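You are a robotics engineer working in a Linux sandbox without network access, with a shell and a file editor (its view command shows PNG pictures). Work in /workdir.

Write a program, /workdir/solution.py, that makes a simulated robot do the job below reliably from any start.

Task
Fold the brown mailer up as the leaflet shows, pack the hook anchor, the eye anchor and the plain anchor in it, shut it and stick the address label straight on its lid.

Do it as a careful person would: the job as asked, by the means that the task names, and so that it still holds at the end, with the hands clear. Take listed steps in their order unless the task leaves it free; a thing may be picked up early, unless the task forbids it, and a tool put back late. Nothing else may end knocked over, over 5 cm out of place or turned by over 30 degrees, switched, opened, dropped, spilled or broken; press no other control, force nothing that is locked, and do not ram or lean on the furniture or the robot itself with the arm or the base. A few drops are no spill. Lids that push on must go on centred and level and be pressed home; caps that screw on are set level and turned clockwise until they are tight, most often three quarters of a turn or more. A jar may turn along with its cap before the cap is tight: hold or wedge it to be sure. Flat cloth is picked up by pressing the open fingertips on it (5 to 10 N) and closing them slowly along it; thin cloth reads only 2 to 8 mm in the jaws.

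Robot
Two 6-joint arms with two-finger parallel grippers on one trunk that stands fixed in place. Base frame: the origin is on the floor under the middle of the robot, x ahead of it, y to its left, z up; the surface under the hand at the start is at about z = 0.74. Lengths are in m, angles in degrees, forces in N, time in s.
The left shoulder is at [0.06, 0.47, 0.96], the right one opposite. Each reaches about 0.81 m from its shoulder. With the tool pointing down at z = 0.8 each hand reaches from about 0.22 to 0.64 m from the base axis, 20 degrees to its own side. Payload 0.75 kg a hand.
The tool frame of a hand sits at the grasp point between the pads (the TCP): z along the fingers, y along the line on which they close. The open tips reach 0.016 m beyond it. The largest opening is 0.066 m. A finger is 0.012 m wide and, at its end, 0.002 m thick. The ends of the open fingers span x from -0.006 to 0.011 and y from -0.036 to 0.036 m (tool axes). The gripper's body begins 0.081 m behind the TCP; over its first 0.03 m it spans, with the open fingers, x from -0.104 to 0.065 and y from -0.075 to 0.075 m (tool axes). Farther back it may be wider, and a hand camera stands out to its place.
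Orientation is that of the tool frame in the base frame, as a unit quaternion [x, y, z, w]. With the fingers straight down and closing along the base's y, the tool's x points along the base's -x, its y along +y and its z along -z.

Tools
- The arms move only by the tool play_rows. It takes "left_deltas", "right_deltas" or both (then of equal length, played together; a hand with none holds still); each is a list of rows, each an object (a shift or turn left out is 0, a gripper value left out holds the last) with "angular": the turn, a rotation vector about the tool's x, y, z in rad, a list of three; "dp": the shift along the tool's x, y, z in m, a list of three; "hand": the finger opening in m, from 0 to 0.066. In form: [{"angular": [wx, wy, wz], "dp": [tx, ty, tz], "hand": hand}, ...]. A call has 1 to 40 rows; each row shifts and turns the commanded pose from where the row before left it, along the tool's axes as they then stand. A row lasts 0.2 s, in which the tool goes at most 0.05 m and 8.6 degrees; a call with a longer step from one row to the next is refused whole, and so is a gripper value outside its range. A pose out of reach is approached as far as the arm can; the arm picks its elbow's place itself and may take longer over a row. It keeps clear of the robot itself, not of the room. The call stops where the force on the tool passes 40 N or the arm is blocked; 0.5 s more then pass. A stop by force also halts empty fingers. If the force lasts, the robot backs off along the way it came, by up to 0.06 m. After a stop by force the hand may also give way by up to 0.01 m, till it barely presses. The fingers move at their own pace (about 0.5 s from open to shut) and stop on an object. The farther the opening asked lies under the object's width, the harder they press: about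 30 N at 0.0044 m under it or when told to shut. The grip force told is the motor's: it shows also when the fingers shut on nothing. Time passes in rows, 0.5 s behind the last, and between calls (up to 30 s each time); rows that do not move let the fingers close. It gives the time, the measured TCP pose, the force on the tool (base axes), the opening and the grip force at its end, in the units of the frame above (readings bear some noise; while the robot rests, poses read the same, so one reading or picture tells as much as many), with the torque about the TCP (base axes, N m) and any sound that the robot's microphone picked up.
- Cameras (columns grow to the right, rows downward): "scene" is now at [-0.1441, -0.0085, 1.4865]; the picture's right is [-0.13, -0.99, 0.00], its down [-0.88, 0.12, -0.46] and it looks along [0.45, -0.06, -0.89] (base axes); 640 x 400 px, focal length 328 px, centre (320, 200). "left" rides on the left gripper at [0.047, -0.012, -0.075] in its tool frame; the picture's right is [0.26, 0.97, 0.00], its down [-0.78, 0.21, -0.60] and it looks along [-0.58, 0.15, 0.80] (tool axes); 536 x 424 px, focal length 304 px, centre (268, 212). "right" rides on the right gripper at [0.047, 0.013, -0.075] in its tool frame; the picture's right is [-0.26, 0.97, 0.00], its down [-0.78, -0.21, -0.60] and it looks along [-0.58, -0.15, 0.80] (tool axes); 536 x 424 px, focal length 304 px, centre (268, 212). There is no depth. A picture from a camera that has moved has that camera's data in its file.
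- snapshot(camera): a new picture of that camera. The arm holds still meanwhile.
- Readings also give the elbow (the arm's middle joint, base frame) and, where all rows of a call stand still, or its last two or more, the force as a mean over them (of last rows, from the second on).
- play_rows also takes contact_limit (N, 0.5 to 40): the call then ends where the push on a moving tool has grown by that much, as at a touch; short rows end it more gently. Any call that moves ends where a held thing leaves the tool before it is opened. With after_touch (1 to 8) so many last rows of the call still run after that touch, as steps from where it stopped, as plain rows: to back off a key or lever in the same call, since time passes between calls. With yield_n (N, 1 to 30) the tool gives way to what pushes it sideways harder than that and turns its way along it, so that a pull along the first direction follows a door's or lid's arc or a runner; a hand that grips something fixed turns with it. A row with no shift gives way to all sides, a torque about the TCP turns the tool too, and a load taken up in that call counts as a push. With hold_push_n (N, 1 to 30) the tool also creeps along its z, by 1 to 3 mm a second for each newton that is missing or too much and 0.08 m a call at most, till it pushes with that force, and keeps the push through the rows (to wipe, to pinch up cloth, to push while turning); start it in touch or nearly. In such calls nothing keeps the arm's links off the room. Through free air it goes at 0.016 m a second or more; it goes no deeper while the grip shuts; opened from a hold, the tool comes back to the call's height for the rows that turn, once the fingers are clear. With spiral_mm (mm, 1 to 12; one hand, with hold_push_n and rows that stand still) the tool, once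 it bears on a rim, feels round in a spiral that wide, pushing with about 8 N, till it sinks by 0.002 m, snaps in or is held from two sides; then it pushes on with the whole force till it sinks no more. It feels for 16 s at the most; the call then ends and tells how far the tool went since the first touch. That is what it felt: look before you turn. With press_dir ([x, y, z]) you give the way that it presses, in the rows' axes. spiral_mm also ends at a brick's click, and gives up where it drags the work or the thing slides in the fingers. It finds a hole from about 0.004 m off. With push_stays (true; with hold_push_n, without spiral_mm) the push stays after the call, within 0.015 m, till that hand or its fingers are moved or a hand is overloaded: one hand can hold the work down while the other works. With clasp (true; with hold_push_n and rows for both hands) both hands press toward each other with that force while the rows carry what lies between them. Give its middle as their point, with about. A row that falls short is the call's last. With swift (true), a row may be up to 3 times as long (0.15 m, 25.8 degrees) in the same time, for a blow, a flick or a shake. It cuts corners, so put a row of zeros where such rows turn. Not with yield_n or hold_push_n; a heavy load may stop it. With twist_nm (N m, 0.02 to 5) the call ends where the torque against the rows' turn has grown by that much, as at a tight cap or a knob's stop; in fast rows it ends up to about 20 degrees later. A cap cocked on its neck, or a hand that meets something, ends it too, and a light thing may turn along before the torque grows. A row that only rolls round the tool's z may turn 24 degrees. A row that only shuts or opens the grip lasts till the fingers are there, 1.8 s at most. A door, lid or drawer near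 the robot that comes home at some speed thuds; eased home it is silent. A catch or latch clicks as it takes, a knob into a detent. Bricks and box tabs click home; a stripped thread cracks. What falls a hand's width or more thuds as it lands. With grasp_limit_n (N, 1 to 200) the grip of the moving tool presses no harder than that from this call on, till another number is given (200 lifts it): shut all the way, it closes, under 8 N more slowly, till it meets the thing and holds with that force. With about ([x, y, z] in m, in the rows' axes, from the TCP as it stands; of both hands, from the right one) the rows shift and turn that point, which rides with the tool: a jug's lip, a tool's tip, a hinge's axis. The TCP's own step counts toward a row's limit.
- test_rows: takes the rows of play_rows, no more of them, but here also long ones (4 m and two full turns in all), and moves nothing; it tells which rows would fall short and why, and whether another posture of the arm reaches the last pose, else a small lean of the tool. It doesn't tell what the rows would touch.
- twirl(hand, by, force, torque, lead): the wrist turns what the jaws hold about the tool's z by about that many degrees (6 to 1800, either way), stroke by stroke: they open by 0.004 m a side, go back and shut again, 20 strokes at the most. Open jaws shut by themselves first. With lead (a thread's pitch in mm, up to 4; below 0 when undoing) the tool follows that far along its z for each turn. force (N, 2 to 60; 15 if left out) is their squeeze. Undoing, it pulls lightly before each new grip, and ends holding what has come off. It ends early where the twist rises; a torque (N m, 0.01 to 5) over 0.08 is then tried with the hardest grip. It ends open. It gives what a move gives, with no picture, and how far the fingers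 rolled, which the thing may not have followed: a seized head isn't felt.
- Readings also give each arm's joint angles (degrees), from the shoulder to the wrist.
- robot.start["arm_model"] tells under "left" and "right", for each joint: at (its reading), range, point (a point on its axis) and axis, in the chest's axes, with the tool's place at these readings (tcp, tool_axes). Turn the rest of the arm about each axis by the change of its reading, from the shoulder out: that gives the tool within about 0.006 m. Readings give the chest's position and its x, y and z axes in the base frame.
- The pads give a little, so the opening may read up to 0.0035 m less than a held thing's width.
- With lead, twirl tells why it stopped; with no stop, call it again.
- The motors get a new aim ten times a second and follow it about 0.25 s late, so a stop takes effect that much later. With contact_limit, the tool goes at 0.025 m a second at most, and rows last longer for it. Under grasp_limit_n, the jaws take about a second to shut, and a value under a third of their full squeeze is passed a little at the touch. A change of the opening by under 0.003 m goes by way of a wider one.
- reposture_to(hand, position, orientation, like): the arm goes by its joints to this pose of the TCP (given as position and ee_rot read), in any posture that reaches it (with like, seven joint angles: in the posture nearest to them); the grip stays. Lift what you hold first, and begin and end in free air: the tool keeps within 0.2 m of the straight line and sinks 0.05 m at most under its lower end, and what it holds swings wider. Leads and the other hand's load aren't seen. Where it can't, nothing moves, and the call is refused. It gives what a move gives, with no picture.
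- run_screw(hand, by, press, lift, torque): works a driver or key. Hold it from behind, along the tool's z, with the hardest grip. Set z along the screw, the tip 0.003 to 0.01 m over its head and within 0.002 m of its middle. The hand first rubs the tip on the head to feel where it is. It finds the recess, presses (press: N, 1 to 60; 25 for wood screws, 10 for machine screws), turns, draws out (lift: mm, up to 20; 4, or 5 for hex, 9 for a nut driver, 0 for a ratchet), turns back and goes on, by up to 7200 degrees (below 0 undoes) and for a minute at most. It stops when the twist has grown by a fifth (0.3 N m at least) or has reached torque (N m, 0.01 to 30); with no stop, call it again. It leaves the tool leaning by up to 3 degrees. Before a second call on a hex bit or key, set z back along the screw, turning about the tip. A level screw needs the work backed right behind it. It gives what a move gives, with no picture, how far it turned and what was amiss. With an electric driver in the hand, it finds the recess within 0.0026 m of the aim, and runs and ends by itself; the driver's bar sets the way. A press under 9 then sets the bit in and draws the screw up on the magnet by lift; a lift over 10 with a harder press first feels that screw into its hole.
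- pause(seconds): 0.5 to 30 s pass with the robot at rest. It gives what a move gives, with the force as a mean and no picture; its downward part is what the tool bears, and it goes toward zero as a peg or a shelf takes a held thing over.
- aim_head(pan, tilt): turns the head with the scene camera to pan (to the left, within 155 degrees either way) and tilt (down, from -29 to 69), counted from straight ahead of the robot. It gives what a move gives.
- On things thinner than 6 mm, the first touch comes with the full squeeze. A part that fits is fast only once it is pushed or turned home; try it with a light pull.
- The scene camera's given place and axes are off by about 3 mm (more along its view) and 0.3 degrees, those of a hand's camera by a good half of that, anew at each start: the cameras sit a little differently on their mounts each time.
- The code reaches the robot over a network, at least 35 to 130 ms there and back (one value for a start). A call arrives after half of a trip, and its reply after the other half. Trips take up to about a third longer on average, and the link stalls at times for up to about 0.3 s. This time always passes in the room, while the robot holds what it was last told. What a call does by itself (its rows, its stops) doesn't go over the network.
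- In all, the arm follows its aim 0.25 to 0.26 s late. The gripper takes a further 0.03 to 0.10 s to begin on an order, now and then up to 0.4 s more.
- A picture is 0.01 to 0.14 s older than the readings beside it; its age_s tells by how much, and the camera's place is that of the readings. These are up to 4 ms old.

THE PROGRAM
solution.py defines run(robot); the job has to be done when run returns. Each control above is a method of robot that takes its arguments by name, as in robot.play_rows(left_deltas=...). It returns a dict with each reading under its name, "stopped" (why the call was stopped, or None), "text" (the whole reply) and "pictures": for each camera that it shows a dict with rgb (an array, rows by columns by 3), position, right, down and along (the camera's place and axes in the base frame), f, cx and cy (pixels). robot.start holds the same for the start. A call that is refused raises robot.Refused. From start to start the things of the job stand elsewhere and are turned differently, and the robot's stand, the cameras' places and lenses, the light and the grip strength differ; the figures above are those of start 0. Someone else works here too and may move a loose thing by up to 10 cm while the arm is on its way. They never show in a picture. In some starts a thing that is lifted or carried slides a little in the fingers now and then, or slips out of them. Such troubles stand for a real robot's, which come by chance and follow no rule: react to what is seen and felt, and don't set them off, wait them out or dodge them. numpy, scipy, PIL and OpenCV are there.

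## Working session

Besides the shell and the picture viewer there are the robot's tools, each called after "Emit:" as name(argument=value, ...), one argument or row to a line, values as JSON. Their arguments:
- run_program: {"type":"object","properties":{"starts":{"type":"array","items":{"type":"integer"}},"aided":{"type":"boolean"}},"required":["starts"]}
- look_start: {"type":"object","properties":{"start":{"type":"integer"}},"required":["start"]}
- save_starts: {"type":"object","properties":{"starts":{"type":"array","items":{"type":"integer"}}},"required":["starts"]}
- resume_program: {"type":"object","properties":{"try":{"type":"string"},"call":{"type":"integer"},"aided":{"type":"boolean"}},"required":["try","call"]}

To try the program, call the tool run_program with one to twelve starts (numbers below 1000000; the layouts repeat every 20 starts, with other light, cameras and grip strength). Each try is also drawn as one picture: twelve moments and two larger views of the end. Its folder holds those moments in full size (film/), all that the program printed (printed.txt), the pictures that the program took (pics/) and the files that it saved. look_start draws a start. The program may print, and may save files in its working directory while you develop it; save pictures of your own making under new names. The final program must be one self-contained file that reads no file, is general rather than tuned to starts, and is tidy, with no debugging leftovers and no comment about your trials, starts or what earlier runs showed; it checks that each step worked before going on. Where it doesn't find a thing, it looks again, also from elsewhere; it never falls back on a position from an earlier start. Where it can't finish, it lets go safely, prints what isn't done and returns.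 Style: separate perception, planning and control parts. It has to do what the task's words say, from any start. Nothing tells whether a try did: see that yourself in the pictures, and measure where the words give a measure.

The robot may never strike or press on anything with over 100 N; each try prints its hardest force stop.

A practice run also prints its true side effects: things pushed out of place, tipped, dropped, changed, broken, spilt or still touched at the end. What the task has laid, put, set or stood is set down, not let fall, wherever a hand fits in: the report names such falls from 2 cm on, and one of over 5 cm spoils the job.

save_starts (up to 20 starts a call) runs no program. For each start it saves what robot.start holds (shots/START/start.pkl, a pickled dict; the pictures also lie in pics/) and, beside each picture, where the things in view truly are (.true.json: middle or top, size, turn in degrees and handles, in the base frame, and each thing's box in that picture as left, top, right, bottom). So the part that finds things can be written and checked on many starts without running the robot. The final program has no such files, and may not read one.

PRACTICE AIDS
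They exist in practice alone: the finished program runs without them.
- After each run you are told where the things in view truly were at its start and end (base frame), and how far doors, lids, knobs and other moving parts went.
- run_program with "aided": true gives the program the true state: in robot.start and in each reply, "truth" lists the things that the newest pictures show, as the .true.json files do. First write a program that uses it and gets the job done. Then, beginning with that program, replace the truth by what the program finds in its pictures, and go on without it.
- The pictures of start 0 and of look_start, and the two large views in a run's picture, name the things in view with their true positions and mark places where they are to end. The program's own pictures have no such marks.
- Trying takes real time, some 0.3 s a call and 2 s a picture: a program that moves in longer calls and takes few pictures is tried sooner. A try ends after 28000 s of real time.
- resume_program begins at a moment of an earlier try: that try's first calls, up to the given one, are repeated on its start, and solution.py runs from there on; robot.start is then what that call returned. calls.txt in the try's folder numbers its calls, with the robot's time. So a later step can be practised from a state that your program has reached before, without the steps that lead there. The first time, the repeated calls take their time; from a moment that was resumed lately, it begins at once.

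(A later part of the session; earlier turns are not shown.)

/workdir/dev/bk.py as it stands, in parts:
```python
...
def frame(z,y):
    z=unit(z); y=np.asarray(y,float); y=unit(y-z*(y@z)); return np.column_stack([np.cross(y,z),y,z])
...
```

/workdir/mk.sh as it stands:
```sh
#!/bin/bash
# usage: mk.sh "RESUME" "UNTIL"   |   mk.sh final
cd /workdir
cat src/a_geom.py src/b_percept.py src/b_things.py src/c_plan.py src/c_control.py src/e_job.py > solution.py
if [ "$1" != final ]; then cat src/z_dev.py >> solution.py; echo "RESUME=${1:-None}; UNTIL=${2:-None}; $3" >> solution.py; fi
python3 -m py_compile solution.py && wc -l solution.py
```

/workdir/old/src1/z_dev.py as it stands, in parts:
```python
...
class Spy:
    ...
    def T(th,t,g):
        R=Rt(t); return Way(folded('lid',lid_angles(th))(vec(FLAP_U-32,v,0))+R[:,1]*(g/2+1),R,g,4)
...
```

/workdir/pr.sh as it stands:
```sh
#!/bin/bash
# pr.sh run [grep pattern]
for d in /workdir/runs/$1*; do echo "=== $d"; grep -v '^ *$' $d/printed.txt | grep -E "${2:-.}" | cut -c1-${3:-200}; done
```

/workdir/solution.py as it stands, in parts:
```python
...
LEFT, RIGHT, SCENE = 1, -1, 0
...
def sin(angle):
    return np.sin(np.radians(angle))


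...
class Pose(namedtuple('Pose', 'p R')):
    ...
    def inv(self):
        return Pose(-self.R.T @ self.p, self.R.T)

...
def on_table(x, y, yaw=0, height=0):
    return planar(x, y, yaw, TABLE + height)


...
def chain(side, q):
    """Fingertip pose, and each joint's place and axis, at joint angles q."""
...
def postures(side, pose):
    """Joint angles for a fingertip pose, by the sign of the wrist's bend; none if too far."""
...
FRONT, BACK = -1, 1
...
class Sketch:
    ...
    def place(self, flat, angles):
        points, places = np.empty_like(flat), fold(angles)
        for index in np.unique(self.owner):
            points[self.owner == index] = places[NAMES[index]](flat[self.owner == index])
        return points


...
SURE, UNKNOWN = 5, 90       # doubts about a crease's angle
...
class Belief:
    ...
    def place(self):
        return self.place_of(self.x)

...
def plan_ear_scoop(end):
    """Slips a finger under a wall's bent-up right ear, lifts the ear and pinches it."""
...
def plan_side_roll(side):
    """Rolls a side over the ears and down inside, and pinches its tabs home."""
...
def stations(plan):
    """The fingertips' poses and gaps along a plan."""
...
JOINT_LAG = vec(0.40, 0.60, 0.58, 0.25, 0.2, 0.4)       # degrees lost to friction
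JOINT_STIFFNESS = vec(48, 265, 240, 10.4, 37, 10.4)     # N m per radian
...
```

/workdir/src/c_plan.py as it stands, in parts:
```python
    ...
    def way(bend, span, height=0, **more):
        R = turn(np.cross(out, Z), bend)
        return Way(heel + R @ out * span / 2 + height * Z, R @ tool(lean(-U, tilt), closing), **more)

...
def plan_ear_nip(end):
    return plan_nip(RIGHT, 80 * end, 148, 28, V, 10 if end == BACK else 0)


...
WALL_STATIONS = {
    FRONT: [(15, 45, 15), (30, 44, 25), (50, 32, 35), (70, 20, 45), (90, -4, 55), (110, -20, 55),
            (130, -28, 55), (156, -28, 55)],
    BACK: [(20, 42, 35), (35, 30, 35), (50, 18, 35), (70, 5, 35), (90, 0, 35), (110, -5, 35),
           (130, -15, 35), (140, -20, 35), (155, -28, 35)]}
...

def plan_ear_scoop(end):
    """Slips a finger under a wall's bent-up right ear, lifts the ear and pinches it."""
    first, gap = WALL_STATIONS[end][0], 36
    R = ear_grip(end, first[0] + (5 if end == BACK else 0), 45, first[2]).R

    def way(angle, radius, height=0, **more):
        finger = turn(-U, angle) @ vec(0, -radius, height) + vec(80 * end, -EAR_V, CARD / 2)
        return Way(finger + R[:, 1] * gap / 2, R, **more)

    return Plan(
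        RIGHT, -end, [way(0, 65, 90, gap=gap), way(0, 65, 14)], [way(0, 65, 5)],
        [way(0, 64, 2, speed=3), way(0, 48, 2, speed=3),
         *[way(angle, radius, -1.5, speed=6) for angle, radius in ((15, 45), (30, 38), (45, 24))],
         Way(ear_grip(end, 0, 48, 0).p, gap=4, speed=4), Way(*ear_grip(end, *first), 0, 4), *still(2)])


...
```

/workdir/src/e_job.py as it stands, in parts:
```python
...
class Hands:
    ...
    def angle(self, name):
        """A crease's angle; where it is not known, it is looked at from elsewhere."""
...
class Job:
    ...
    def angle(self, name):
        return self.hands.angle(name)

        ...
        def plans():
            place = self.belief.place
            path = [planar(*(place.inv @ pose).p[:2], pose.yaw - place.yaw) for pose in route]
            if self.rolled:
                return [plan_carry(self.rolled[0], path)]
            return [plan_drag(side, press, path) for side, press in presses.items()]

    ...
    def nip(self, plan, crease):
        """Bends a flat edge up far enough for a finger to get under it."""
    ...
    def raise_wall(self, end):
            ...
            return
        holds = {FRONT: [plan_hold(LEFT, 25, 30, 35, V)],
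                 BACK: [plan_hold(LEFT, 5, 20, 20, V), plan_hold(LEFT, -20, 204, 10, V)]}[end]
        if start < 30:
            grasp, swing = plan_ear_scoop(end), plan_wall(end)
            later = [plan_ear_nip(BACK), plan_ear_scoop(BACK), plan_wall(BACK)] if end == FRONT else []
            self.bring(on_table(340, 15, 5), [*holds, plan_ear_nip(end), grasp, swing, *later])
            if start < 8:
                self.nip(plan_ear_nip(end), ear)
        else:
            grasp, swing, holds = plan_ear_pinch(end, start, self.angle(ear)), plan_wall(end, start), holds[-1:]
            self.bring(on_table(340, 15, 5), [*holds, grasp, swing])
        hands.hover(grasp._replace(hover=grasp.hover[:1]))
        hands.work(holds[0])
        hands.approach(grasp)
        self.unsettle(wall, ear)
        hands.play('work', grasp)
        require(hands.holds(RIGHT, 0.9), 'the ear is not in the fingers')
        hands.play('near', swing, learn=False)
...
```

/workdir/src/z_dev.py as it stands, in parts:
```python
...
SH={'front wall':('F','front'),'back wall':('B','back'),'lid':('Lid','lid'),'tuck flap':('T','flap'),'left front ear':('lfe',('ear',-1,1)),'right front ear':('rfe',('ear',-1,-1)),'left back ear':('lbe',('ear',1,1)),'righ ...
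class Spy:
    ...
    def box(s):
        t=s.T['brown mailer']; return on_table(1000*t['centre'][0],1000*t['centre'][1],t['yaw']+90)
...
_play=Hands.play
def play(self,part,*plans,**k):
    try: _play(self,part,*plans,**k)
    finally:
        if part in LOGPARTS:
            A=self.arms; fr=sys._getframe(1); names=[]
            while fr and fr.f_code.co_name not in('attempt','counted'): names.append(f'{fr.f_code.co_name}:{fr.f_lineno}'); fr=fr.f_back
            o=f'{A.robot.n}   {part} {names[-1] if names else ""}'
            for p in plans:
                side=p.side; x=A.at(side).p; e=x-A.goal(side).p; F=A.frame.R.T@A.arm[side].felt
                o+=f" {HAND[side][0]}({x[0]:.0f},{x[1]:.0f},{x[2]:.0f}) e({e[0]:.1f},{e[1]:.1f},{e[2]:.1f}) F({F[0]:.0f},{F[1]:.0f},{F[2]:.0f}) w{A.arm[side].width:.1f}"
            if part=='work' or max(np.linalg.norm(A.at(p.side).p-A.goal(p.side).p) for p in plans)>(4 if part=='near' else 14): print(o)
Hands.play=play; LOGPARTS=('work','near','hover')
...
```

```bash
cd /workdir; for s in 3 7 0 5 16; do ./pr.sh 058_start$s '!!|Trying|##|roll_side:20(2[0-9])|END' 170; done
```

```text
=== /workdir/runs/058_start3
## 0 gauge the arms t=0
## 12 raise the front wall t=31
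## 45 raise the back wall t=125
  !! 73  ["right hand out of reach, approached as far as the arm can: row 1 (row 1: the arm can't take that pose from this posture; short by 0.0 m and 3.0 degree"]
Trying to raise the back wall: a hand was stopped on its way.
## 85 fold the ears in on the right t=234
  !! refused reposture_to it found no way there; nothing moved
## 139 roll the side on the right t=431
167   work roll_side:2020 r(-6,-74,124) e(1.7,-1.9,-1.0) F(-4,-6,1) w65.8
175   work roll_side:2026 r(-10,-98,20) e(-1.5,-2.6,-9.7) F(-6,-12,-1) w9.1
  !! 176 stopped in row 2 (left hand): the force on the tool passed its limit at 40 N (the readings are from after the stop); the commanded []
Trying to roll the side on the right: a hand was stopped on its way.
Trying to roll the side on the right: the mailer, the tray or the label is not to be seen.
Trying to roll the side on the right: the mailer, the tray or the label is not to be seen.
Trying to roll the side on the right: the mailer, the tray or the label is not to be seen.
END 212 step 4/17 t=599 ['raise the back wall x2', 'roll the side on the right x1 FAILED']
=== /workdir/runs/058_start7
## 0 gauge the arms t=0
## 12 raise the front wall t=30
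  !! 38 stopped in row 9 (right hand): the force on the tool passed its limit at 43 N (the readings are from after the stop); the commande []
Trying to raise the front wall: a hand was stopped on its way.
  !! 67 stopped in row 9 (right hand): the force on the tool passed its limit at 40 N (the readings are from after the stop); the commande []
Trying to raise the front wall: a hand was stopped on its way.
## 94 raise the back wall t=219
  !! 102  ['right hand out of reach, approached as far as the arm can: row 1 (row 1: the arm is stretched; short by 0.0 m and 4.0 degrees)']
Trying to raise the back wall: a hand was stopped on its way.
## 145 fold the ears in on the right t=366
## 187 roll the side on the right t=499
201   work roll_side:2020 r(-7,-75,124) e(1.3,-2.5,-1.9) F(-8,-7,2) w65.9
209   work roll_side:2026 r(-11,-98,19) e(-3.5,-3.1,-11.4) F(1,-1,3) w9.1
Trying to roll the side on the right: the mailer does not look as expected.
  !! 231 stopped in row 33 (right hand): the force on the tool passed its limit at 40 N (the readings are from after the stop); the command []
231   work roll_side:2026 r(-6,-58,71) e(0.0,0.0,0.0) F(6,7,3) w49.6
Trying to roll the side on the right: a hand was stopped on its way.
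  !! 252 stopped in row 33 (right hand): the force on the tool passed its limit at 40 N (the readings are from after the stop); the command []
252   work roll_side:2026 r(-4,-63,74) e(0.0,0.0,0.0) F(7,7,3) w54.1
Trying to roll the side on the right: a hand was stopped on its way.
  !! 273 stopped in row 33 (right hand): the force on the tool passed its limit at 40 N (the readings are from after the stop); the command []
273   work roll_side:2026 r(-4,-63,74) e(0.0,0.0,0.0) F(8,6,2) w53.6
Trying to roll the side on the right: a hand was stopped on its way.
END 283 step 4/17 t=742 ['raise the front wall x3', 'raise the back wall x2', 'roll the side on the right x4 FAILED']
=== /workdir/runs/058_start0
## 0 gauge the arms t=0
## 12 raise the front wall t=31
  !! 46 stopped in row 9 (right hand): the force on the tool passed its limit at 40 N (the readings are from after the stop); the commande []
Trying to raise the front wall: a hand was stopped on its way.
## 73 raise the back wall t=181
## 110 fold the ears in on the right t=290
Trying to fold the ears in on the right: the mailer does not look as expected.
## 182 roll the side on the right t=502
196   work roll_side:2020 r(-8,-74,124) e(0.3,-2.1,-1.1) F(-6,-7,2) w65.8
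202   near roll_side:2023 r(-21,-228,49) e(-4.5,-0.1,-1.9) F(-6,-3,3) w51.6
204   work roll_side:2026 r(-9,-98,19) e(-1.4,-2.6,-10.8) F(-7,-12,1) w8.9
Trying to roll the side on the right: the mailer does not look as expected.
Trying to roll the side on the right: the mailer does not look as expected.
  !! 244 stopped in row 33 (right hand): the force on the tool passed its limit at 40 N (the readings are from after the stop); the command []
244   work roll_side:2026 r(-6,-59,72) e(0.0,0.0,0.0) F(6,7,2) w53.7
Trying to roll the side on the right: a hand was stopped on its way.
Trying to roll the side on the right: the mailer does not look as expected.
END 261 step 4/17 t=696 ['raise the front wall x2', 'fold the ears in on the right x2', 'roll the side on the right x4 FAILED']
=== /workdir/runs/058_start5
## 0 gauge the arms t=0
## 12 raise the front wall t=32
## 44 raise the back wall t=123
## 92 fold the ears in on the right t=273
## 147 roll the side on the right t=499
175   work roll_side:2020 r(-9,-73,123) e(-1.0,-1.1,-2.2) F(-4,-7,1) w65.9
183   work roll_side:2026 r(-12,-99,19) e(-4.4,-4.1,-10.8) F(-5,-10,-2) w9.6
Trying to roll the side on the right: the mailer does not look as expected.
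  !! 210 stopped in row 30 (right hand): the force on the tool passed its limit at 40 N (the readings are from after the stop); the command []
210   work roll_side:2026 r(-8,-59,76) e(0.0,0.0,0.0) F(2,6,3) w58.7
Trying to roll the side on the right: a hand was stopped on its way.
Trying to roll the side on the right: the mailer does not look as expected.
Trying to roll the side on the right: the mailer does not look as expected.
END 234 step 4/17 t=713 ['roll the side on the right x4 FAILED']
=== /workdir/runs/058_start16
## 0 gauge the arms t=0
## 12 raise the front wall t=33
## 44 raise the back wall t=126
## 85 fold the ears in on the right t=255
## 129 roll the side on the right t=399
143   work roll_side:2020 r(-8,-74,124) e(0.4,-1.9,-1.0) F(-7,-8,1) w65.7
  !! 150 stopped in row 40 (right hand): the held thing left the tool; the commanded pose is now the measured one []
  !! 151 stopped in row 2 (right hand): the held thing left the tool; the commanded pose is now the measured one []
  !! 152 stopped in row 1 (right hand): the held thing left the tool; the commanded pose is now the measured one []
153   work roll_side:2026 r(-12,-98,20) e(-4.4,-3.0,-9.9) F(-9,-13,3) w9.0
Trying to roll the side on the right: the mailer does not look as expected.
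Trying to roll the side on the right: the mailer does not look as expected.
  !! 190 stopped in row 32 (right hand): the force on the tool passed its limit at 40 N (the readings are from after the stop); the command []
190   work roll_side:2026 r(-6,-59,73) e(0.0,0.0,0.0) F(6,6,3) w58.7
Trying to roll the side on the right: a hand was stopped on its way.
Trying to roll the side on the right: the mailer does not look as expected.
END 238 step 4/17 t=689 ['roll the side on the right x4 FAILED']
```

```bash
cd /workdir; ls old/src1 old/src2; grep -n "def .*roll" -A45 old/src1/*.py | head -150
```

```text
old/src1:
a_geom.py
b_percept.py
c_control.py
z_dev.py

old/src2:
a_geom.py
b_percept.py
b_things.py
c_control.py
c_plan.py
e_job.py
z_dev.py
old/src1/z_dev.py:192:def ori(side,az,ln,roll):
old/src1/z_dev.py-193-    d=cos(az)*side*V-sin(az)*U
old/src1/z_dev.py-194-    return turn(np.cross(Z,d),ln)@turn(Z,side*roll)@tool(Z,side*U)
old/src1/z_dev.py-195-def ear_pt(end,side,ph,o,r=42,z=27):
old/src1/z_dev.py-196-    hinge=vec(end*WALL_U,side*EAR_V,0); d=cos(ph)*side*V-sin(ph)*end*U; n=sin(ph)*side*V+cos(ph)*end*U
old/src1/z_dev.py-197-    return hinge+r*d+z*Z+o*n
old/src1/z_dev.py-198-NORMAL=vec(45,25,110,0,45,45)
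old/src1/z_dev.py-199-FLIP=vec(35,35,110,-90,-35,0)
old/src1/z_dev.py-200-def ear_ways(end,side,phs,z=16):
old/src1/z_dev.py-201-    W=[]
old/src1/z_dev.py-202-    for ph in phs:
old/src1/z_dev.py-203-        K=(-15,30,60,90,125,150)
old/src1/z_dev.py-204-        if end==BACK: az=np.interp(ph,K,(0,0,10,10,20,25)); ln=np.interp(ph,K,(45,45,45,45,50,50)); o=np.interp(ph,K,(22,11,7,5,3,4))
old/src1/z_dev.py-205-        else: az=np.interp(ph,K,(5,0,-5,-10,-10,-10)); ln=np.interp(ph,K,(40,40,40,38,35,35)); o=np.interp(ph,K,(24,13,6,5,6,6))
old/src1/z_dev.py-206-        W.append(Way(ear_pt(end,side,ph,o,44,z),ori(side,az,ln,-60),speed=9))
old/src1/z_dev.py-207-    return W
old/src1/z_dev.py-208-def fold_ear(A,end,side,top=150,hold=12):
old/src1/z_dev.py-209-    w=ear_ways(end,side,[-18])[0]
old/src1/z_dev.py-210-    A.move(side,Way(w.p+30*side*V+65*Z,w.R,OPEN),Way(w.p+30*side*V+25*Z),learn=True); log(A,'hover',[side])
old/src1/z_dev.py-211-    A.bel.doubt(1.5,.5); look(A,side)
old/src1/z_dev.py-212-    go(A,side,Way(w.p+12*side*V+8*Z,w.R,0),Way(w.p),learn=True,tag='start')
old/src1/z_dev.py-213-    for phs in ((0,15,30),(45,60),(75,90),(108,125),(138,top)): go(A,side,*ear_ways(end,side,phs),tag=str(phs[-1]))
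old/src1/z_dev.py-214-    A.wait(hold); log(A)
old/src1/z_dev.py-215-    W=ear_ways(end,side,(125,100,75,60))
old/src1/z_dev.py-216-    go(A,side,*[w._replace(speed=15) for w in W],Way(W[-1].p+35*side*V+40*Z),tag='free')
old/src1/z_dev.py-217-def nip(A,side,edge,out,angle,closing=1,clear=3,squeeze=6,press=15,tag='nip',hold=3):
old/src1/z_dev.py-218-    ax=np.cross(out,Z)
old/src1/z_dev.py-219-    def R(a): return turn(ax,a)@tool(Z,closing*out)
old/src1/z_dev.py-220-    def P(a,w,z=0): return heel+turn(ax,a)@out*w/2+z*Z
old/src1/z_dev.py-221-    heel=edge+(clear-OPEN)*out+3*Z; a0=-2.6
old/src1/z_dev.py-222-    A.move(side,Way(P(a0,OPEN,50),R(a0),OPEN,None,0*Z),Way(P(a0,OPEN,18)),learn=True,grasp_limit_n=squeeze)
old/src1/z_dev.py-223-    A.bel.doubt(1.5,.5); look(A,side)
old/src1/z_dev.py-224-    go(A,side,Way(P(a0,OPEN,8),R(a0)),learn=True,tag='over')
old/src1/z_dev.py-225-    A.move(side,Way(P(a0,OPEN,1),speed=3),Way(force=-press*Z))
old/src1/z_dev.py-226-    A.arm[side].gap=54
old/src1/z_dev.py-227-    A.move(side,Way(P(a0,63,0)),Way(),Way(),Way(),*[Way(P(a,62.5),R(a)) for a in steps(a0,angle,3)],*[Way()]*(5*hold)); tips(A,side,tag); log(A)
old/src1/z_dev.py-228-    A.arm[side].gap=OPEN
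old/src1/z_dev.py-229-    go(A,side,Way(),Way(),Way(force=0*Z),Way(P(angle,62,25)+5*out,speed=8),Way(P(angle/2,62,70),R(angle/2)),tag='free',grasp_limit_n=200)
old/src1/z_dev.py-230-def fold_ear(A,end,side,top=150,hold=12):
old/src1/z_dev.py-231-    w=ear_ways(end,side,[-18])[0]
old/src1/z_dev.py-232-    A.move(side,Way(w.p+30*side*V+65*Z,w.R,OPEN),Way(w.p+30*side*V+25*Z),learn=True)
old/src1/z_dev.py-233-    A.bel.doubt(1.5,.5); look(A,side)
old/src1/z_dev.py-234-    A.move(side,Way(w.p+12*side*V+8*Z,w.R,0),Way(w.p),learn=True)
old/src1/z_dev.py-235-    go(A,side,*ear_ways(end,side,(0,15,30,45,60,75,90,108,125,138,top)),tag='ear')
old/src1/z_dev.py-236-    A.wait(hold)
old/src1/z_dev.py-237-    W=ear_ways(end,side,(125,100,75,60))
--
old/src1/z_dev.py:251:def roll_side(A,side,u=-8):
old/src1/z_dev.py-252-    def W(I,l,g,speed=6):
old/src1/z_dev.py-253-        R=side_R(side,l); return Way(vec(u,side*I[0],I[1])-side*R[:,1]*g/2,R,g,speed)
old/src1/z_dev.py-254-    go(A,side,W((215,100),25,52,20),W((205,60),25,52,20),learn=True,tag='ready')
old/src1/z_dev.py-255-    go(A,side,*[W((101+120*cos(a),120*sin(a)-18),25,52,10) for a in (42,55,65,78,90)],tag='up')
old/src1/z_dev.py-256-    for k in ([((83,98),25,52),((68,88),25,52)],[((58,76),25,52)],[((52,62),25,53)],[((54,45),21,49)],[((62,31),15,40)],[((76,22),8,25)],[((90,20),3,10)]):
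old/src1/z_dev.py-257-        go(A,side,*[W(*x) for x in k],tag=str(k[-1]))
old/src1/z_dev.py-258-    go(A,side,Way(gap=0),Way(),Way(),Way(),tag='shut')
old/src1/z_dev.py-259-def erect(A,end,side):
old/src1/z_dev.py-260-    R=ori(side,0,45,-60)
old/src1/z_dev.py-261-    if end==BACK:
old/src1/z_dev.py-262-        go(A,side,Way(vec(60,side*185,110),R),Way(vec(135,side*175,115)),Way(vec(125,side*118,110)),Way(vec(56,side*118,112),speed=8),Way(),tag='erect')
old/src1/z_dev.py-263-        go(A,side,Way(vec(90,side*125,112),speed=12),Way(vec(90,side*185,120)),tag='free')
old/src1/z_dev.py-264-    else:
old/src1/z_dev.py-265-        go(A,side,Way(vec(-50,side*150,75),R),Way(vec(-85,side*125,65)),Way(vec(-85,side*86,40)),Way(vec(-62,side*86,40),speed=4),Way(),tag='erect')
old/src1/z_dev.py-266-        go(A,side,Way(vec(-78,side*90,42),speed=8),Way(vec(-70,side*150,85)),tag='free')
old/src1/z_dev.py:267:def roll_side(A,side,u=-8):
old/src1/z_dev.py-268-    def W(I,l,g,speed=6):
old/src1/z_dev.py-269-        R=side_R(side,l); return Way(vec(u,side*I[0],I[1])-side*R[:,1]*g/2,R,g,speed)
old/src1/z_dev.py-270-    A.move(side,W((215,100),25,52,20),W((205,60),25,52,20),learn=True)
old/src1/z_dev.py-271-    go(A,side,*[W((101+120*cos(a),120*sin(a)-18),25,52,10) for a in (42,55,65,78,90)],*[W(*x) for x in (((83,98),25,52),((68,88),25,52),((58,76),25,54),((50,62),25,57))],tag='over')
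old/src1/z_dev.py-272-    for k in ([((51,45),21,54),((60,30),15,44)],[((76,20),8,26)],[((89,16),3,12)]):
old/src1/z_dev.py-273-        if not go(A,side,*[W(*x) for x in k],tag=str(k[-1])): go(A,side,W(*k[-1]),tag='again')
old/src1/z_dev.py-274-        print([l for l in A.robot.last['text'].split('\n') if not l.startswith(('left','right','chest','head','clock'))])
old/src1/z_dev.py-275-    go(A,side,Way(gap=0),Way(),Way(),Way(force=-8*Z),Way(),tag='shut')
old/src1/z_dev.py-276-    print([l for l in A.robot.last['text'].split('\n') if not l.startswith(('left','right','chest','head','clock'))],[k for k in A.robot.last if not k.startswith(('left','right'))])
old/src1/z_dev.py-277-def carry(A,side,target):
old/src1/z_dev.py-278-    T=A.goal(side); rel=A.frame.inv@target; rel=Pose(rel.p*[1,1,0],rel.R); G=rel@T
old/src1/z_dev.py-279-    go(A,side,Way(force=0*Z),Way(G.p,G.R,speed=15),Way(),tag='carry')
old/src1/z_dev.py-280-    A.bel.put(target,3,1.5); A.frame=A.bel.place
old/src1/z_dev.py:281:def roll_side(A,side,u=-8):
old/src1/z_dev.py-282-    def W(I,l,g,speed=6):
old/src1/z_dev.py-283-        R=side_R(side,l); return Way(vec(u,side*I[0],I[1])-side*R[:,1]*g/2,R,g,speed)
old/src1/z_dev.py-284-    A.move(side,W((215,100),25,52,20),W((205,60),25,52,20),learn=True)
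old/src1/z_dev.py-285-    go(A,side,*[W((101+120*cos(a),120*sin(a)-18),25,52,10) for a in (42,55,65,78,90)],*[W(*x) for x in (((83,98),25,52),((68,88),25,52),((58,76),25,54),((50,62),25,57))],tag='over')
old/src1/z_dev.py-286-    go(A,side,*[W(*x) for x in (((51,45),21,54),((60,30),15,44),((76,20),8,26),((89,16),3,12))],tag='in'); log(A,'',[-side])
old/src1/z_dev.py-287-    go(A,side,Way(gap=0),Way(),Way(),Way(force=-8*Z),Way(),tag='shut')
old/src1/z_dev.py:288:def roll_side(A,side,u=-8):
old/src1/z_dev.py-289-    def W(I,l,g,speed=6):
old/src1/z_dev.py-290-        R=side_R(side,l); return Way(vec(u,side*I[0],I[1])-side*R[:,1]*g/2,R,g,speed)
old/src1/z_dev.py-291-    A.move(side,W((215,100),25,52,20),W((205,60),25,52,20),learn=True)
old/src1/z_dev.py-292-    go(A,side,*[W((101+120*cos(a),120*sin(a)-18),25,52,10) for a in (42,55,65,78,90)],*[W(*x) for x in (((83,98),25,52),((68,88),25,52),((58,76),25,54),((50,62),25,57))],tag='over')
old/src1/z_dev.py-293-    go(A,side,*[W(*x) for x in (((51,45),21,54),((55,28),16,50),((62,19),12,43))],tag='low')
old/src1/z_dev.py-294-    go(A,side,*[W(*x) for x in (((76,22),7,28),((90,30),3,12))],tag='in'); log(A,'',[-side])
old/src1/z_dev.py-295-    go(A,side,Way(gap=6),Way(),Way(),tag='shut')
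old/src1/z_dev.py-296-    go(A,side,Way(force=-15*Z),Way(),tag='down')
old/src1/z_dev.py-297-def tab(A,side):
old/src1/z_dev.py-298-    a=tangles(A); print('     tab',[a[(k,side)] for k in('outer','top','inner')],folded(('inner',side),a)(vec(0,side*222,1.5))[1:].round(1))
old/src1/z_dev.py-299-TURNED=vec(50,30,100,30,45,-130)
old/src1/z_dev.py:300:def roll_side(A,side,u=-8):
old/src1/z_dev.py-301-    def W(I,l,g,speed=6):
old/src1/z_dev.py-302-        R=ori(side,0,l,np.interp(I[0],(110,205),(-90,-72))); return Way(vec(u,side*I[0],I[1])-side*R[:,1]*g/2,R,g,speed)
old/src1/z_dev.py-303-    w=W((190,135),15,OPEN)
old/src1/z_dev.py-304-    A.move(side,Way(w.p+[0,0,10])); A.reposture(side,w.p,w.R,TURNED)
old/src1/z_dev.py-305-    A.move(side,W((200,110),20,OPEN,20),learn=True); A.bel.doubt(1.5,.5); look(A,side)
old/src1/z_dev.py-306-    A.move(side,W((215,100),22,52,20),W((205,60),22,52,20),learn=True)
old/src1/z_dev.py-307-    go(A,side,*[W((101+120*cos(a),120*sin(a)-18),25,52,10) for a in (42,55,65,78,90)],*[W(*x) for x in (((83,98),25,52),((68,88),25,52),((58,76),25,54),((50,62),25,57))],tag='over')
old/src1/z_dev.py-308-    go(A,side,*[W(*x) for x in (((51,45),21,54),((55,28),16,50),((62,19),12,43),((76,22),8,28),((89,30),5,12))],tag='in'); tab(A,side)
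old/src1/z_dev.py-309-    c=vec(u,side*95,30)
old/src1/z_dev.py-310-    for k in range(2):
old/src1/z_dev.py-311-        go(A,side,Way(c,side_R(side,5,0),0,force=0*Z),Way(),Way(),tag='shut'); tab(A,side)
old/src1/z_dev.py-312-        go(A,side,Way(force=-8*Z),Way(R=side_R(side,0,0)),Way(),tag='0'); tab(A,side)
old/src1/z_dev.py-313-        go(A,side,Way(R=side_R(side,-7,0)),Way(),tag='-7'); tab(A,side)
old/src1/z_dev.py-314-        go(A,side,Way(gap=14,force=0*Z),Way(),Way(R=side_R(side,5,0)),tag='loose'); tab(A,side)
old/src1/z_dev.py-315-def seat(A,side,u=-8):
old/src1/z_dev.py-316-    go(A,side,Way(gap=24),Way(vec(u,side*95,72),speed=15),Way(vec(u,side*91,68),side_R(side,0,0),3),Way(),learn=True,tag='over'); tab(A,side)
old/src1/z_dev.py-317-    go(A,side,Way(vec(u,side*91,61),speed=4),Way(force=-26*Z),Way(),tag='top'); tab(A,side)
old/src1/z_dev.py-318-    go(A,side,Way(force=0*Z),Way(vec(u,side*93,72)),tag='off'); tab(A,side)
old/src1/z_dev.py:319:def roll_side(A,side,u=-8):
old/src1/z_dev.py-320-    def W(I,l,g,speed=6):
old/src1/z_dev.py-321-        R=ori(side,0,l,np.interp(I[0],(110,205),(-90,-72))); return Way(vec(u,side*I[0],I[1])-side*R[:,1]*g/2,R,g,speed)
old/src1/z_dev.py-322-    w=W((190,135),15,OPEN)
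old/src1/z_dev.py-323-    A.move(side,Way(w.p+[0,0,10])); A.reposture(side,w.p,w.R,TURNED)
old/src1/z_dev.py-324-    A.move(side,W((200,110),20,OPEN,20),learn=True); A.bel.doubt(1.5,.5); look(A,side)
old/src1/z_dev.py-325-    A.move(side,W((215,100),22,52,20),W((205,60),22,52,20),learn=True)
old/src1/z_dev.py-326-    go(A,side,*[W((101+120*cos(a),120*sin(a)-18),25,52,10) for a in (42,55,65,78,90)],*[W(*x) for x in (((83,98),25,52),((68,88),25,52),((58,76),25,54),((50,62),25,57))],
old/src1/z_dev.py-327-       *[W(*x) for x in (((51,45),21,54),((55,28),16,50),((62,19),12,43),((76,22),8,28),((89,30),5,12))],tag='in'); tab(A,side)
old/src1/z_dev.py-328-    c=vec(u,side*95,30)
old/src1/z_dev.py-329-    go(A,side,Way(c,side_R(side,5,0),0,force=0*Z),Way(),Way(),Way(force=-8*Z),Way(R=side_R(side,0,0)),Way(R=side_R(side,-7,0)),Way(),tag='-7'); tab(A,side)
old/src1/z_dev.py-330-    A.move(side,Way(gap=14,force=0*Z),Way(R=side_R(side,0,0)))
old/src1/z_dev.py-331-def shove(A,side,target,u=-8):
old/src1/z_dev.py-332-    A.move(side,Way(vec(u,side*95,75),side_R(side,0,0),26),Way(vec(u,side*95,32),speed=15),Way(gap=0),Way(),Way())
old/src1/z_dev.py-333-    T=A.goal(side); rel=A.frame.inv@target; rel=Pose(rel.p*[1,1,0],rel.R); G=rel@T
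old/src1/z_dev.py-334-    go(A,side,Way(G.p,G.R,speed=15),Way(),tag='carry')
old/src1/z_dev.py-335-    A.bel.put(target,3,1.5); A.frame=A.bel.place
old/src1/z_dev.py-336-    go(A,side,Way(gap=26),Way(),Way(vec(u,side*95,85),speed=15),tag='up')
old/src1/z_dev.py-337-def seat2(A):
old/src1/z_dev.py-338-    A.play({s:[Way(vec(-8,s*95,85),side_R(s,8,0),OPEN,None,0*Z)] for s in HAND},learn=True)
old/src1/z_dev.py-339-    for s in HAND: look(A,s)
old/src1/z_dev.py-340-    A.play({s:[Way(vec(-8,s*92,70),side_R(s,5,0),3),Way()] for s in HAND},learn=True)
old/src1/z_dev.py-341-    A.play({s:[Way(vec(-8,s*91,61),speed=4),Way(force=-26*Z),Way()] for s in HAND}); log(A,'seat',HAND)
old/src1/z_dev.py-342-    A.play({s:[Way(force=0*Z),Way(vec(-8,s*95,110))] for s in HAND}); log(A,'off')
old/src1/z_dev.py-343-def anchor(A,name):
old/src1/z_dev.py-344-    t=A.robot.T[name+' anchor']; c=A.frame.inv(1000*vec(*t['centre'])); d=A.frame.R.T@vec(cos(t['yaw']),sin(t['yaw']),0)
old/src1/z_dev.py-345-    return c,d,1000*t['size'][0]
old/src1/z_dev.py-346-def pack_one(A,name,u,v,ln):
old/src1/z_dev.py-347-    side=RIGHT; c,d,L=anchor(A,name); g=c+(33-L/2)*d; g[2]=11
old/src1/z_dev.py-348-    R=tool(Z,np.cross(d,Z))
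old/src1/z_dev.py-349-    A.move(side,Way(g+100*Z,R,36),Way(g+25*Z),learn=True)
old/src1/z_dev.py-350-    go(A,side,Way(g+8*Z,speed=8),learn=True,tag='over')
old/src1/z_dev.py-351-    go(A,side,Way(g,speed=4),Way(gap=0),Way(),Way(),tag='grip')
old/src1/z_dev.py-352-    Rp=tool(lean(-U,ln),-U); P=vec(u,v,7); b=-Rp[:,2]
old/src1/z_dev.py-353-    go(A,side,Way(g+20*Z,speed=8),Way(vec(g[0],g[1]+20,85)),Way(vec(-25,-170,85),Rp),Way(P+85*b),Way(P+30*b,speed=15),learn=True,carrying=True,tag='carry')
```

```bash
cd /workdir; grep -l click runs/*/printed.txt | head -30; for r in $(grep -l click runs/*/printed.txt | head -12); do echo == $r; grep -B6 -A4 click $r | cut -c1-170 | head -40; done | head -150
```

```text
runs/042_start18/printed.txt
runs/043_start18/printed.txt
runs/045_start18/printed.txt
== runs/042_start18/printed.txt
125 in r(-10,-96,27) e(-2,-1,-3) F(-1,1,-5) w12.2 | F=87 B=85 lfe=-13 rfe=90 lbe~-8 rbe=90 Ro=90 Rt=70 Ri=109 box(1,2,1 y-0 t0)
     tab [89.8, 69.5, 108.8] [-90.3   3.3]
126 shut r(-10,-95,27) e(-2,0,-3) F(3,9,-2) w8.4 | F=87 B=85 lfe=-13 rfe=90 lbe~-8 rbe=90 Ro=90 Rt=70 Ri=110 box(1,3,2 y-0 t0)
     tab [89.9, 70.3, 109.8] [-92.1   3.2]
127 0 r(-11,-95,27) e(-3,-0,-3) F(-5,-4,4) w8.3 | F=87 B=85 lfe=-13 rfe=90 lbe~-8 rbe=90 Ro=90 Rt=75 Ri=105 box(1,3,1 y-0 t0)
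     tab [89.8, 75.1, 105.2] [-92.1   2.6]
  !! 128  ['heard: click, click']
128 -7 r(-11,-96,26) e(-3,-1,-4) F(-6,-10,4) w9.3 | F=87 B=85 lfe=-13 rfe=90 lbe~-8 rbe=90 Ro=90 Rt=80 Ri=100 box(1,3,1 y-0 t0)
     tab [90.4, 80.3, 100.1] [-92.1   2. ]
129 loose r(-9,-96,27) e(-1,-1,-3) F(6,10,-4) w14.6 | F=87 B=85 lfe=-13 rfe=90 lbe~-8 rbe=90 Ro=90 Rt=80 Ri=100 box(1,3,1 y-0 t0)
     tab [89.6, 79.7, 99.5] [-90.9   2.2]
== runs/043_start18/printed.txt
174 free l(-9,176,105) e(-1,4,-3) F(8,-7,-5) w65.8 | F=87 B=83 lfe~87 rfe=90 lbe~88 rbe=90 Lo=39 Ro=90 Rt=79 Li=15 Ri=100 lw=-3 box(0,1,1 y0 t0)
## checkpoint 174 scooped
178 look l 0.70 62 tipshift [-0.   0.7  0.2] box-true [ 1.  -2.2  0.4] 0.3
  !! 180 stopped in row 40 (left hand): the held thing left the tool; the commanded pose is now the measured one []
181 in l(-12,94,25) e(-4,-1,-5) F(3,-7,-5) w12.3 | F=87 B=84 lfe=90 rfe~90 lbe=90 rbe=90 Lo=90 Ro=90 Lt=70 Rt=79 Li=107 Ri=100 lw~-3 box(-2,3,1 y1 t0)
     tab [89.7, 69.7, 107.0] [88.6  3.4]
  !! 182  ['heard: click, click']
182 -7 l(-9,96,26) e(-1,1,-4) F(-8,14,6) w8.8 | F=86 B=84 lfe=90 rfe~90 lbe=90 rbe=90 Lo=90 Ro=90 Lt=80 Rt=79 Li=100 Ri=100 lw~-3 box(-2,4,1 y1 t0)
     tab [90.4, 79.9, 100.5] [92.1  2. ]
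184 over l(-11,92,66) e(-3,1,-2) F(-8,13,1) w3.1 | F=86 B=84 lfe=90 rfe~90 lbe=90 rbe=90 Lo=90 Ro=90 Lt=79 Rt=79 Li=100 Ri=100 lw~-3 box(-2,4,1 y1 t0)
     tab [89.6, 78.9, 100.2] [90.8  2.2]
== runs/045_start18/printed.txt
178 look l 0.70 66 tipshift [-3.4  1.   0.3] box-true [ 1.2 -3.1  0.6] -0.2
180 in l(-12,94,26) e(-4,-1,-4) F(-1,0,-3) w14.6 | F=87 B=84 lfe=90 rfe~90 lbe=90 rbe~90 Lo=90 Ro=90 Lt=70 Rt=79 Li=108 Ri=100 lw~-5 box(-2,3,0 y0 t0)
     tab [89.7, 69.6, 107.8] [89.4  3.3]
  !! 181  ['heard: click, click']
181 -7 l(-12,95,25) e(-4,-0,-5) F(-10,16,7) w9.3 | F=87 B=84 lfe=90 rfe~90 lbe=90 rbe~90 Lo=90 Ro=90 Lt=80 Rt=79 Li=100 Ri=100 lw~-5 box(-2,3,0 y0 t0)
     tab [90.4, 79.9, 100.5] [92.1  2. ]
185 carry l(13,180,24) e(-2,4,-6) F(8,-10,1) w8.3 | F=87 B=84 lfe=90 rfe~90 lbe=90 rbe~90 Lo=90 Ro~90 Lt=80 Rt=79 Li=101 Ri~100 lw=-5 box(29,90,1 y5 t0)
186 up l(-7,97,80) e(1,2,-5) F(0,1,-5) w26.3 | F=87 B~84 lfe=90 rfe~90 lbe=90 rbe~90 Lo=90 Ro~90 Lt=79 Rt=79 Li=100 Ri~100 lw=-5 box(-2,8,0 y0 t0)
```

```bash
cd /workdir; ls runs/058_start19 runs/058_start19/film runs/058_start19/pics | head -80; sed -n 178,190p runs/058_start19/calls.txt | cut -c1-200
```

```text
runs/058_start19:
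calls.txt
film
film.png
pics
printed.txt
solution.py
st0.pkl
st106.pkl
st12.pkl
st150.pkl
st253.pkl
st65.pkl
v106.pkl
v11.pkl
v110.pkl
v113.pkl
v114.pkl
v12.pkl
v121.pkl
v124.pkl
v129.pkl
v131.pkl
v137.pkl
v14.pkl
v142.pkl
v144.pkl
v149.pkl
v154.pkl
v157.pkl
v158.pkl
v16.pkl
v165.pkl
v167.pkl
v17.pkl
v172.pkl
v180.pkl
v185.pkl
v195.pkl
v197.pkl
v199.pkl
v203.pkl
v216.pkl
v218.pkl
v22.pkl
v220.pkl
v224.pkl
v237.pkl
v239.pkl
v24.pkl
v241.pkl
v245.pkl
v29.pkl
v3.pkl
v32.pkl
v36.pkl
v48.pkl
v5.pkl
v50.pkl
v53.pkl
v57.pkl
v6.pkl
v65.pkl
v67.pkl
v70.pkl
v71.pkl
v78.pkl
v8.pkl
v80.pkl
v85.pkl
v9.pkl
v90.pkl
v94.pkl

runs/058_start19/film:
00_0s.png
01_32s.png
02_82s.png
03_106s.png
04_150s.png
178 520.7 s reposture_to
179 522.3 s play_rows
180 522.4 s snapshot
181 524.3 s play_rows
182 532.9 s play_rows
183 535.3 s play_rows
184 537.5 s play_rows
185 537.6 s snapshot
186 540.0 s play_rows
187 541.2 s play_rows
188 542.8 s play_rows
189 544.0 s play_rows
190 545.2 s play_rows
```

```bash
cd /workdir; ./mk.sh None None >/dev/null; cat > /tmp/t1.py <<'E'
import sys; sys.path.insert(0,'/workdir')
from solution import *
def J6(side,q):
    tip,joints=chain(side,q); return np.column_stack([np.r_[np.cross(a,tip.p-p)/1000,a] for p,a in joints])
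tf=np.radians(JOINT_LAG)*JOINT_STIFFNESS; print(tf.round(2))
def show(plan,place):
    for pose in stations(plan)[0]:
        q=postures(plan.side,place@pose)[plan.wrist]; M=np.linalg.inv(J6(plan.side,q).T)
        print(pose.p, q, max(np.linalg.norm((M@(tf*np.array(s)))[:3]) for s in product((1,-1),repeat=6)).round(1))
show(plan_ear_scoop(FRONT),on_table(336,20,3)); print(); show(plan_side_roll(RIGHT),on_table(328,64,6))
E
OMP_NUM_THREADS=1 python3 /tmp/t1.py; for s in 19 7 0 3 5 16; do grep -B3 -m1 "work raise_wall:1972" runs/058_start$s/printed.txt | cut -c1-220; done
```

```text
[0.3 2.8 2.4 0.1 0.1 0.1]
[ -76.7 -147.3  103.8] [ 43.2   9.2 136.   89.1  28.3 -27.6] 17.3
[ -76.7 -147.3   27.8] [ 43.2  24.7 136.1 115.9  31.8 -58.4] 17.3
[ -76.7 -147.3   18.8] [ 43.2  26.6 135.9 118.2  32.6 -61.2] 17.3
[ -76.7 -146.3   15.8] [ 43.4  27.3 135.6 119.1  32.8 -61.9] 17.3
[ -76.7 -130.3   15.8] [ 45.8  28.  133.4 119.8  31.4 -60.1] 17.2
[ -76.7 -126.1   24. ] [ 46.4  26.5 133.  117.8  30.3 -57.2] 17.2
[ -76.7 -115.9   31.5] [ 47.8  25.6 131.7 116.   28.8 -53.5] 17.1
[ -76.7 -100.3   29.7] [ 49.8  26.9 129.2 116.5  27.6 -52. ] 17.1
[ -80.  -110.4   18.6] [ 49.   28.3 131.  120.6  29.4 -57.6] 17.1
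[ -75.  -111.3   23.3] [ 48.2  27.6 130.5 117.8  29.  -55.2] 17.1

[ -16.6 -220.8  131.8] [  42.9   12.6  109.4   15.7   49.9 -137.2] 18.2
[ -17.7 -229.6   99.2] [  39.7   14.4  115.7   25.5   41.4 -147.3] 17.7
[ -16.  -237.9   90.7] [  37.5   14.8  117.8   30.2   39.5 -152.8] 17.5
[ -16.  -227.9   50.7] [  38.8   21.2  117.9   34.8   33.5 -157.2] 17.5
[ -14.8 -212.9   51.7] [  39.3   22.2  117.2   40.4   33.  -164.4] 17.6
[ -13.1 -192.9   69.5] [  41.7   21.3  113.8   36.4   35.4 -161.3] 17.8
[ -11.6 -175.1   79.9] [  43.7   21.6  110.6   33.8   36.9 -159.9] 18.1
[  -9.4 -149.5   88.4] [  46.3   23.1  105.9   31.1   38.6 -159.2] 18.6
[  -8.  -124.6   91. ] [  48.7   25.4  101.2   29.1   39.6 -157.7] 19.2
[  -8.  -106.6   87. ] [  50.5   27.7   98.1   28.2   39.7 -155.1] 19.6
[ -8.  -91.6  77. ] [  51.9   30.4   95.5   27.9   39.  -153.7] 20.0
[ -8.  -82.5  64.6] [  52.7   32.8   94.    28.2   37.9 -153.4] 20.3
[ -8.  -75.8  50. ] [  53.2   35.2   92.9   28.8   36.5 -153.8] 20.5
[ -8.  -76.2  35.3] [  54.4   37.7   90.1   22.6   38.4 -147.7] 21.0
[ -8.  -79.   21.1] [  55.6   40.4   86.7   15.6   41.6 -141.1] 21.6
[ -8.  -83.   14.5] [  56.4   42.    84.2   10.8   45.  -136.7] 22.2
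[ -8.  -89.9  20.1] [  57.    42.1   82.1    6.6   49.7 -133. ] 22.7
[ -8.  -95.   29.5] [  57.4   41.7   80.4    3.9   54.  -130.8] 23.1
[ -8. -95.  30.] [  57.4   41.7   80.4    3.9   54.1 -130.8] 23.1
[ -8. -95.  30.] [  58.7   44.2   75.3    0.    60.5 -127.3] 24.6
[ -8. -95.  30.] [  60.4   48.4   67.3   -4.3   70.  -123.9] 27.6
[ -8. -95.  30.] [  58.7   44.2   75.3    0.    60.5 -127.3] 24.6
[ -8. -95.  90.] [  58.7   38.7   73.     0.    68.3 -127.3] 25.4
34   work raise_wall:1969 l(22,27,7) e(-2.5,-2.7,1.6) F(-0,-4,16) w0.0
36 right ok 0.72/99 err(-3.9,1.2,0.7,-1.2) at(336,20,3)
  !! 38 stopped in row 9 (right hand): the force on the tool passed its limit at 42 N (the readings are from after the stop); the commande []
38   work raise_wall:1972 r(-76,-144,16) e(0.0,0.0,0.0) F(-1,0,3) w36.2
34   work raise_wall:1969 l(28,31,4) e(2.7,1.5,-1.0) F(3,-5,12) w0.0
36 right ok 0.72/107 err(-6.3,2.6,-0.7,0.0) at(340,28,1)
  !! 38 stopped in row 9 (right hand): the force on the tool passed its limit at 43 N (the readings are from after the stop); the commande []
38   work raise_wall:1972 r(-76,-142,16) e(0.0,0.0,0.0) F(-0,0,3) w36.4
42   work raise_wall:1969 l(24,31,5) e(-1.3,1.0,-0.4) F(-0,-1,16) w0.1
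44 right ok 0.68/99 err(5.1,-0.1,-0.4,-0.4) at(328,17,4)
  !! 46 stopped in row 9 (right hand): the force on the tool passed its limit at 40 N (the readings are from after the stop); the commande []
46   work raise_wall:1972 r(-76,-143,15) e(0.0,0.0,0.0) F(-11,-20,18) w36.2
33 left ok 0.71/127 err(-3.5,0.5,-0.6,0.3) at(342,-18,10)
35   work raise_wall:1969 l(25,30,4) e(0.2,-0.1,-0.9) F(1,-7,14) w0.0
37 right ok 0.68/102 err(-2.4,0.1,-0.9,-0.0) at(342,-17,10)
39   work raise_wall:1972 r(-79,-111,22) e(-3.9,0.0,-1.2) F(-2,1,-10) w2.7
32 left ok 0.73/120 err(-0.3,-0.3,0.1,0.1) at(343,-3,4)
34   work raise_wall:1969 l(25,33,4) e(0.2,2.9,-0.9) F(2,-3,14) w0.0
36 right ok 0.67/105 err(1.0,-0.1,0.5,-0.3) at(343,-2,4)
38   work raise_wall:1972 r(-79,-113,21) e(-3.7,-1.6,-1.9) F(-2,2,-9) w4.6
33   near raise_wall:1969 l(29,32,22) e(3.8,1.8,1.7) F(-4,5,5) w0.0
34   work raise_wall:1969 l(24,30,5) e(-0.8,-0.1,0.0) F(-3,-1,10) w0.0
36 right ok 0.68/104 err(-1.1,5.6,0.0,-0.0) at(326,30,12)
38   work raise_wall:1972 r(-78,-110,21) e(-3.1,1.0,-2.6) F(-2,3,-9) w2.5
```

```bash
cd /workdir; python3 - <<'E'
import re
p='src/z_dev.py'; s=open(p).read()
s=s.replace("""def play(self,part,*plans,**k):
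    try: _play(self,part,*plans,**k)
""","""def truths(s,keys):
    o=''
    for k,(v,key) in SH.items():
        if key in keys and 'brown mailer '+k in s.T: o+=f" {v}={s.T['brown mailer '+k]['now']:.0f}"+('' if 'brown mailer '+k in s.seen else '~')
    return o
SPLIT={}
def play(self,part,*plans,**k):
    caller=sys._getframe(1); key=(caller.f_code.co_name,part,len(getattr(plans[0],part)))
    if key in SPLIT and not k.pop('piece',0):
        cuts=[0,*SPLIT[key],key[2]]
        for a,b in zip(cuts,cuts[1:]): play(self,part,*[p._replace(**{part:getattr(p,part)[a:b]}) for p in plans],**k)
        return
    try: _play(self,part,*plans,**k)
""")
s=s.replace("""            if part=='work' or max(""","""            if part=='work':
                o+=truths(A.robot,[n for n,d in self.eyes.belief.doubts.items() if d==UNKNOWN])
                if 'brown mailer' in A.robot.seen:
                    e=A.frame.inv@A.robot.box(); t=A.robot.T['brown mailer']['tilt']
                    if t or SPLIT: o+=f' box({e.p[0]:.0f},{e.p[1]:.0f},{e.yaw:.0f}) tilt{t}'
            if part=='work' or max(""")
open(p,'w').write(s)
p='src/c_plan.py'; s=open(p).read()
s=s.replace('''def plan_ear_scoop(end):
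    """Slips a finger under a wall's bent-up right ear, lifts the ear and pinches it."""
    first, gap = WALL_STATIONS[end][0], 36
''','''def plan_ear_scoop(end, bend=12):
    """Slips a finger under a wall's bent-up right ear, lifts the ear and pinches it."""
    first, gap, low = WALL_STATIONS[end][0], 36, 26 * sin(min(bend, 15))
''')
s=s.replace('''[way(0, 65, 90, gap=gap), way(0, 65, 14)], [way(0, 65, 5)],
        [way(0, 64, 2, speed=3), way(0, 48, 2, speed=3),
''','''[way(0, 65, 90, gap=gap), way(0, 65, 16)], [way(0, 65, low + 2)],
        [way(0, 62, low, speed=3), way(0, 48, low, speed=3),
''')
open(p,'w').write(s)
p='src/e_job.py'; s=open(p).read()
s=s.replace('''                self.nip(plan_ear_nip(end), ear)
''','''                self.nip(plan_ear_nip(end), ear)
            grasp = plan_ear_scoop(end, self.angle(ear))
''')
open(p,'w').write(s)
E
python3 - <<'E'
import sys; sys.path.insert(0,'/workdir')
from solution import *
print(len(plan_side_roll(RIGHT).work))
E
./mk.sh "('058_start19',150)" "'ears in on the left'" "SPLIT={('roll_side','work',21):(9,12,14,17,18,19)}; Job.TRIES=1"
```

```text
21
2357 solution.py
```

Emit:
resume_program(
  try="058_start19",
  call=150,
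  aided=true,
)

```text
start 19: the program ran to its end; ended at 543 s after 38 calls; force stops 1, the hardest at 40 N; side effects: none; picture: runs/059_start19/film.png
truly, at the start (base frame, m): brown mailer middle [0.255, -0.074, 0.741], turned -95.0 degrees; hook anchor middle [0.346, -0.319, 0.755], turned -90.0 degrees; brown mailer inside top [0.259, -0.074, 0.743], turned -95.0 degrees; eye anchor middle [0.411, -0.319, 0.755], turned -90.0 degrees; plain anchor middle [0.477, -0.3, 0.756], turned -90.0 degrees; address label middle [0.43, 0.26, 0.815], turned -91.0 degrees; brown mailer left back ear middle [0.349, 0.038, 0.741], turned to 0.0 degrees (shut 90.0, open 0.0); brown mailer left outer wall middle [0.266, 0.053, 0.741], turned to -0.0 degrees (shut 90.0, open 0.0); brown mailer left wall top middle [0.269, 0.086, 0.741], turned to 0.0 degrees (shut 90.0, open 0.0); brown mailer left lid wing middle [0.434, 0.019, 0.741], turned to 0.0 degrees (shut 90.0, open 0.0); brown mailer left inner wall middle [0.272, 0.117, 0.741], turned to 0.0 degrees (shut 90.0, open 0.0); brown mailer back wall middle [0.34, -0.081, 0.741], turned to -0.0 degrees (shut 90.0, open 0.0); brown mailer lid middle [0.424, -0.089, 0.741], turned to -0.0 degrees (shut 90.0, open 0.0); brown mailer tuck flap middle [0.503, -0.096, 0.741], turned to -0.0 degrees (shut 90.0, open 0.0); label feeder middle [0.473, 0.26, 0.777], turned -91.0 degrees; orange sample tray middle [0.41, -0.315, 0.748], turned -90.0 degrees
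truly, at the end (base frame, m): brown mailer middle [0.33, 0.053, 0.741], turned -83.0 degrees; hook anchor middle [0.351, -0.314, 0.755], turned -92.0 degrees; brown mailer inside top [0.334, 0.054, 0.743], turned -83.0 degrees; eye anchor middle [0.416, -0.317, 0.755], turned -93.0 degrees; plain anchor middle [0.483, -0.301, 0.756], turned -92.0 degrees; address label middle [0.43, 0.26, 0.815], turned -91.0 degrees; orange sample tray middle [0.416, -0.313, 0.748], turned -93.0 degrees; brown mailer left lid wing middle [0.418, 0.173, 0.846], turned to 0.3 degrees (shut 90.0, open 0.0); teal t-shirt middle [0.527, 0.519, 0.777]; blue shorts middle [0.532, -0.509, 0.772]; label feeder middle [0.473, 0.26, 0.777], turned -91.0 degrees; brown mailer left inner wall middle [0.307, 0.244, 0.742], turned to 0.1 degrees (shut 90.0, open 0.0); brown mailer left wall top middle [0.31, 0.212, 0.742], turned to 0.3 degrees (shut 90.0, open 0.0); brown mailer left back ear middle [0.384, 0.181, 0.766], turned to -3.5 degrees (shut 90.0, open 0.0); brown mailer left outer wall middle [0.314, 0.18, 0.742], turned to 0.1 degrees (shut 90.0, open 0.0); brown mailer left front ear middle [0.251, 0.164, 0.768], turned to -9.3 degrees (shut 90.0, open 0.0)
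truly, parts that move: brown mailer left back ear turns from 90 (shut) to 0 (open) degrees: 0 at the start, -16.6 to 0.5 on the way, -3.5 at the end; brown mailer left outer wall turns from 90 (shut) to 0 (open) degrees: -0 at the start, -1.3 to 0.4 on the way, 0.1 at the end; brown mailer left wall top turns from 90 (shut) to 0 (open) degrees: 0 at the start, -0.1 to 0.4 on the way, 0.3 at the end; brown mailer left lid wing turns from 90 (shut) to 0 (open) degrees: 0 at the start, -0.1 to 0.3 on the way, 0.3 at the end; brown mailer left inner wall turns from 90 (shut) to 0 (open) degrees: 0 at the start, 0 to 0.8 on the way, 0.1 at the end; brown mailer back wall turns from 90 (shut) to 0 (open) degrees: -0 at the start, -0.1 to 84.4 on the way, 66.5 at the end; brown mailer lid turns from 90 (shut) to 0 (open) degrees: -0 at the start, -4.9 to 0.3 on the way, -0.3 at the end; brown mailer tuck flap turns from 90 (shut) to 0 (open) degrees: -0 at the start, -1.2 to 0.3 on the way, -1.1 at the end
175   work roll_side:2021 r(-8,-72,126) e(0.2,-0.2,0.1) F(-6,-6,0) w66.1 Ro=0~ box(6,-1,1) tilt0
180 right ok 0.75/111 err(-4.7,2.3,1.9,-1.1) at(330,51,7) Ro-1 Ri-2/0
Trying to roll the side on the right: the side did not come up.



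                                                                                                                                                                                                                                                                                                                                                                                                                                                                                                                                                                                                                                                                                                                                                                                                                                                                                                                                                                                                                                                                                                                                                                                                                                                                                                                                                                                                                                                                                                                                                                                                                                                                                                                                                                                                                                                                                                                                                                                                                                                                                                                                                                                                                                                                                        
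END 188 step 4/17 t=543 ['roll the side on the right x1 FAILED']
```

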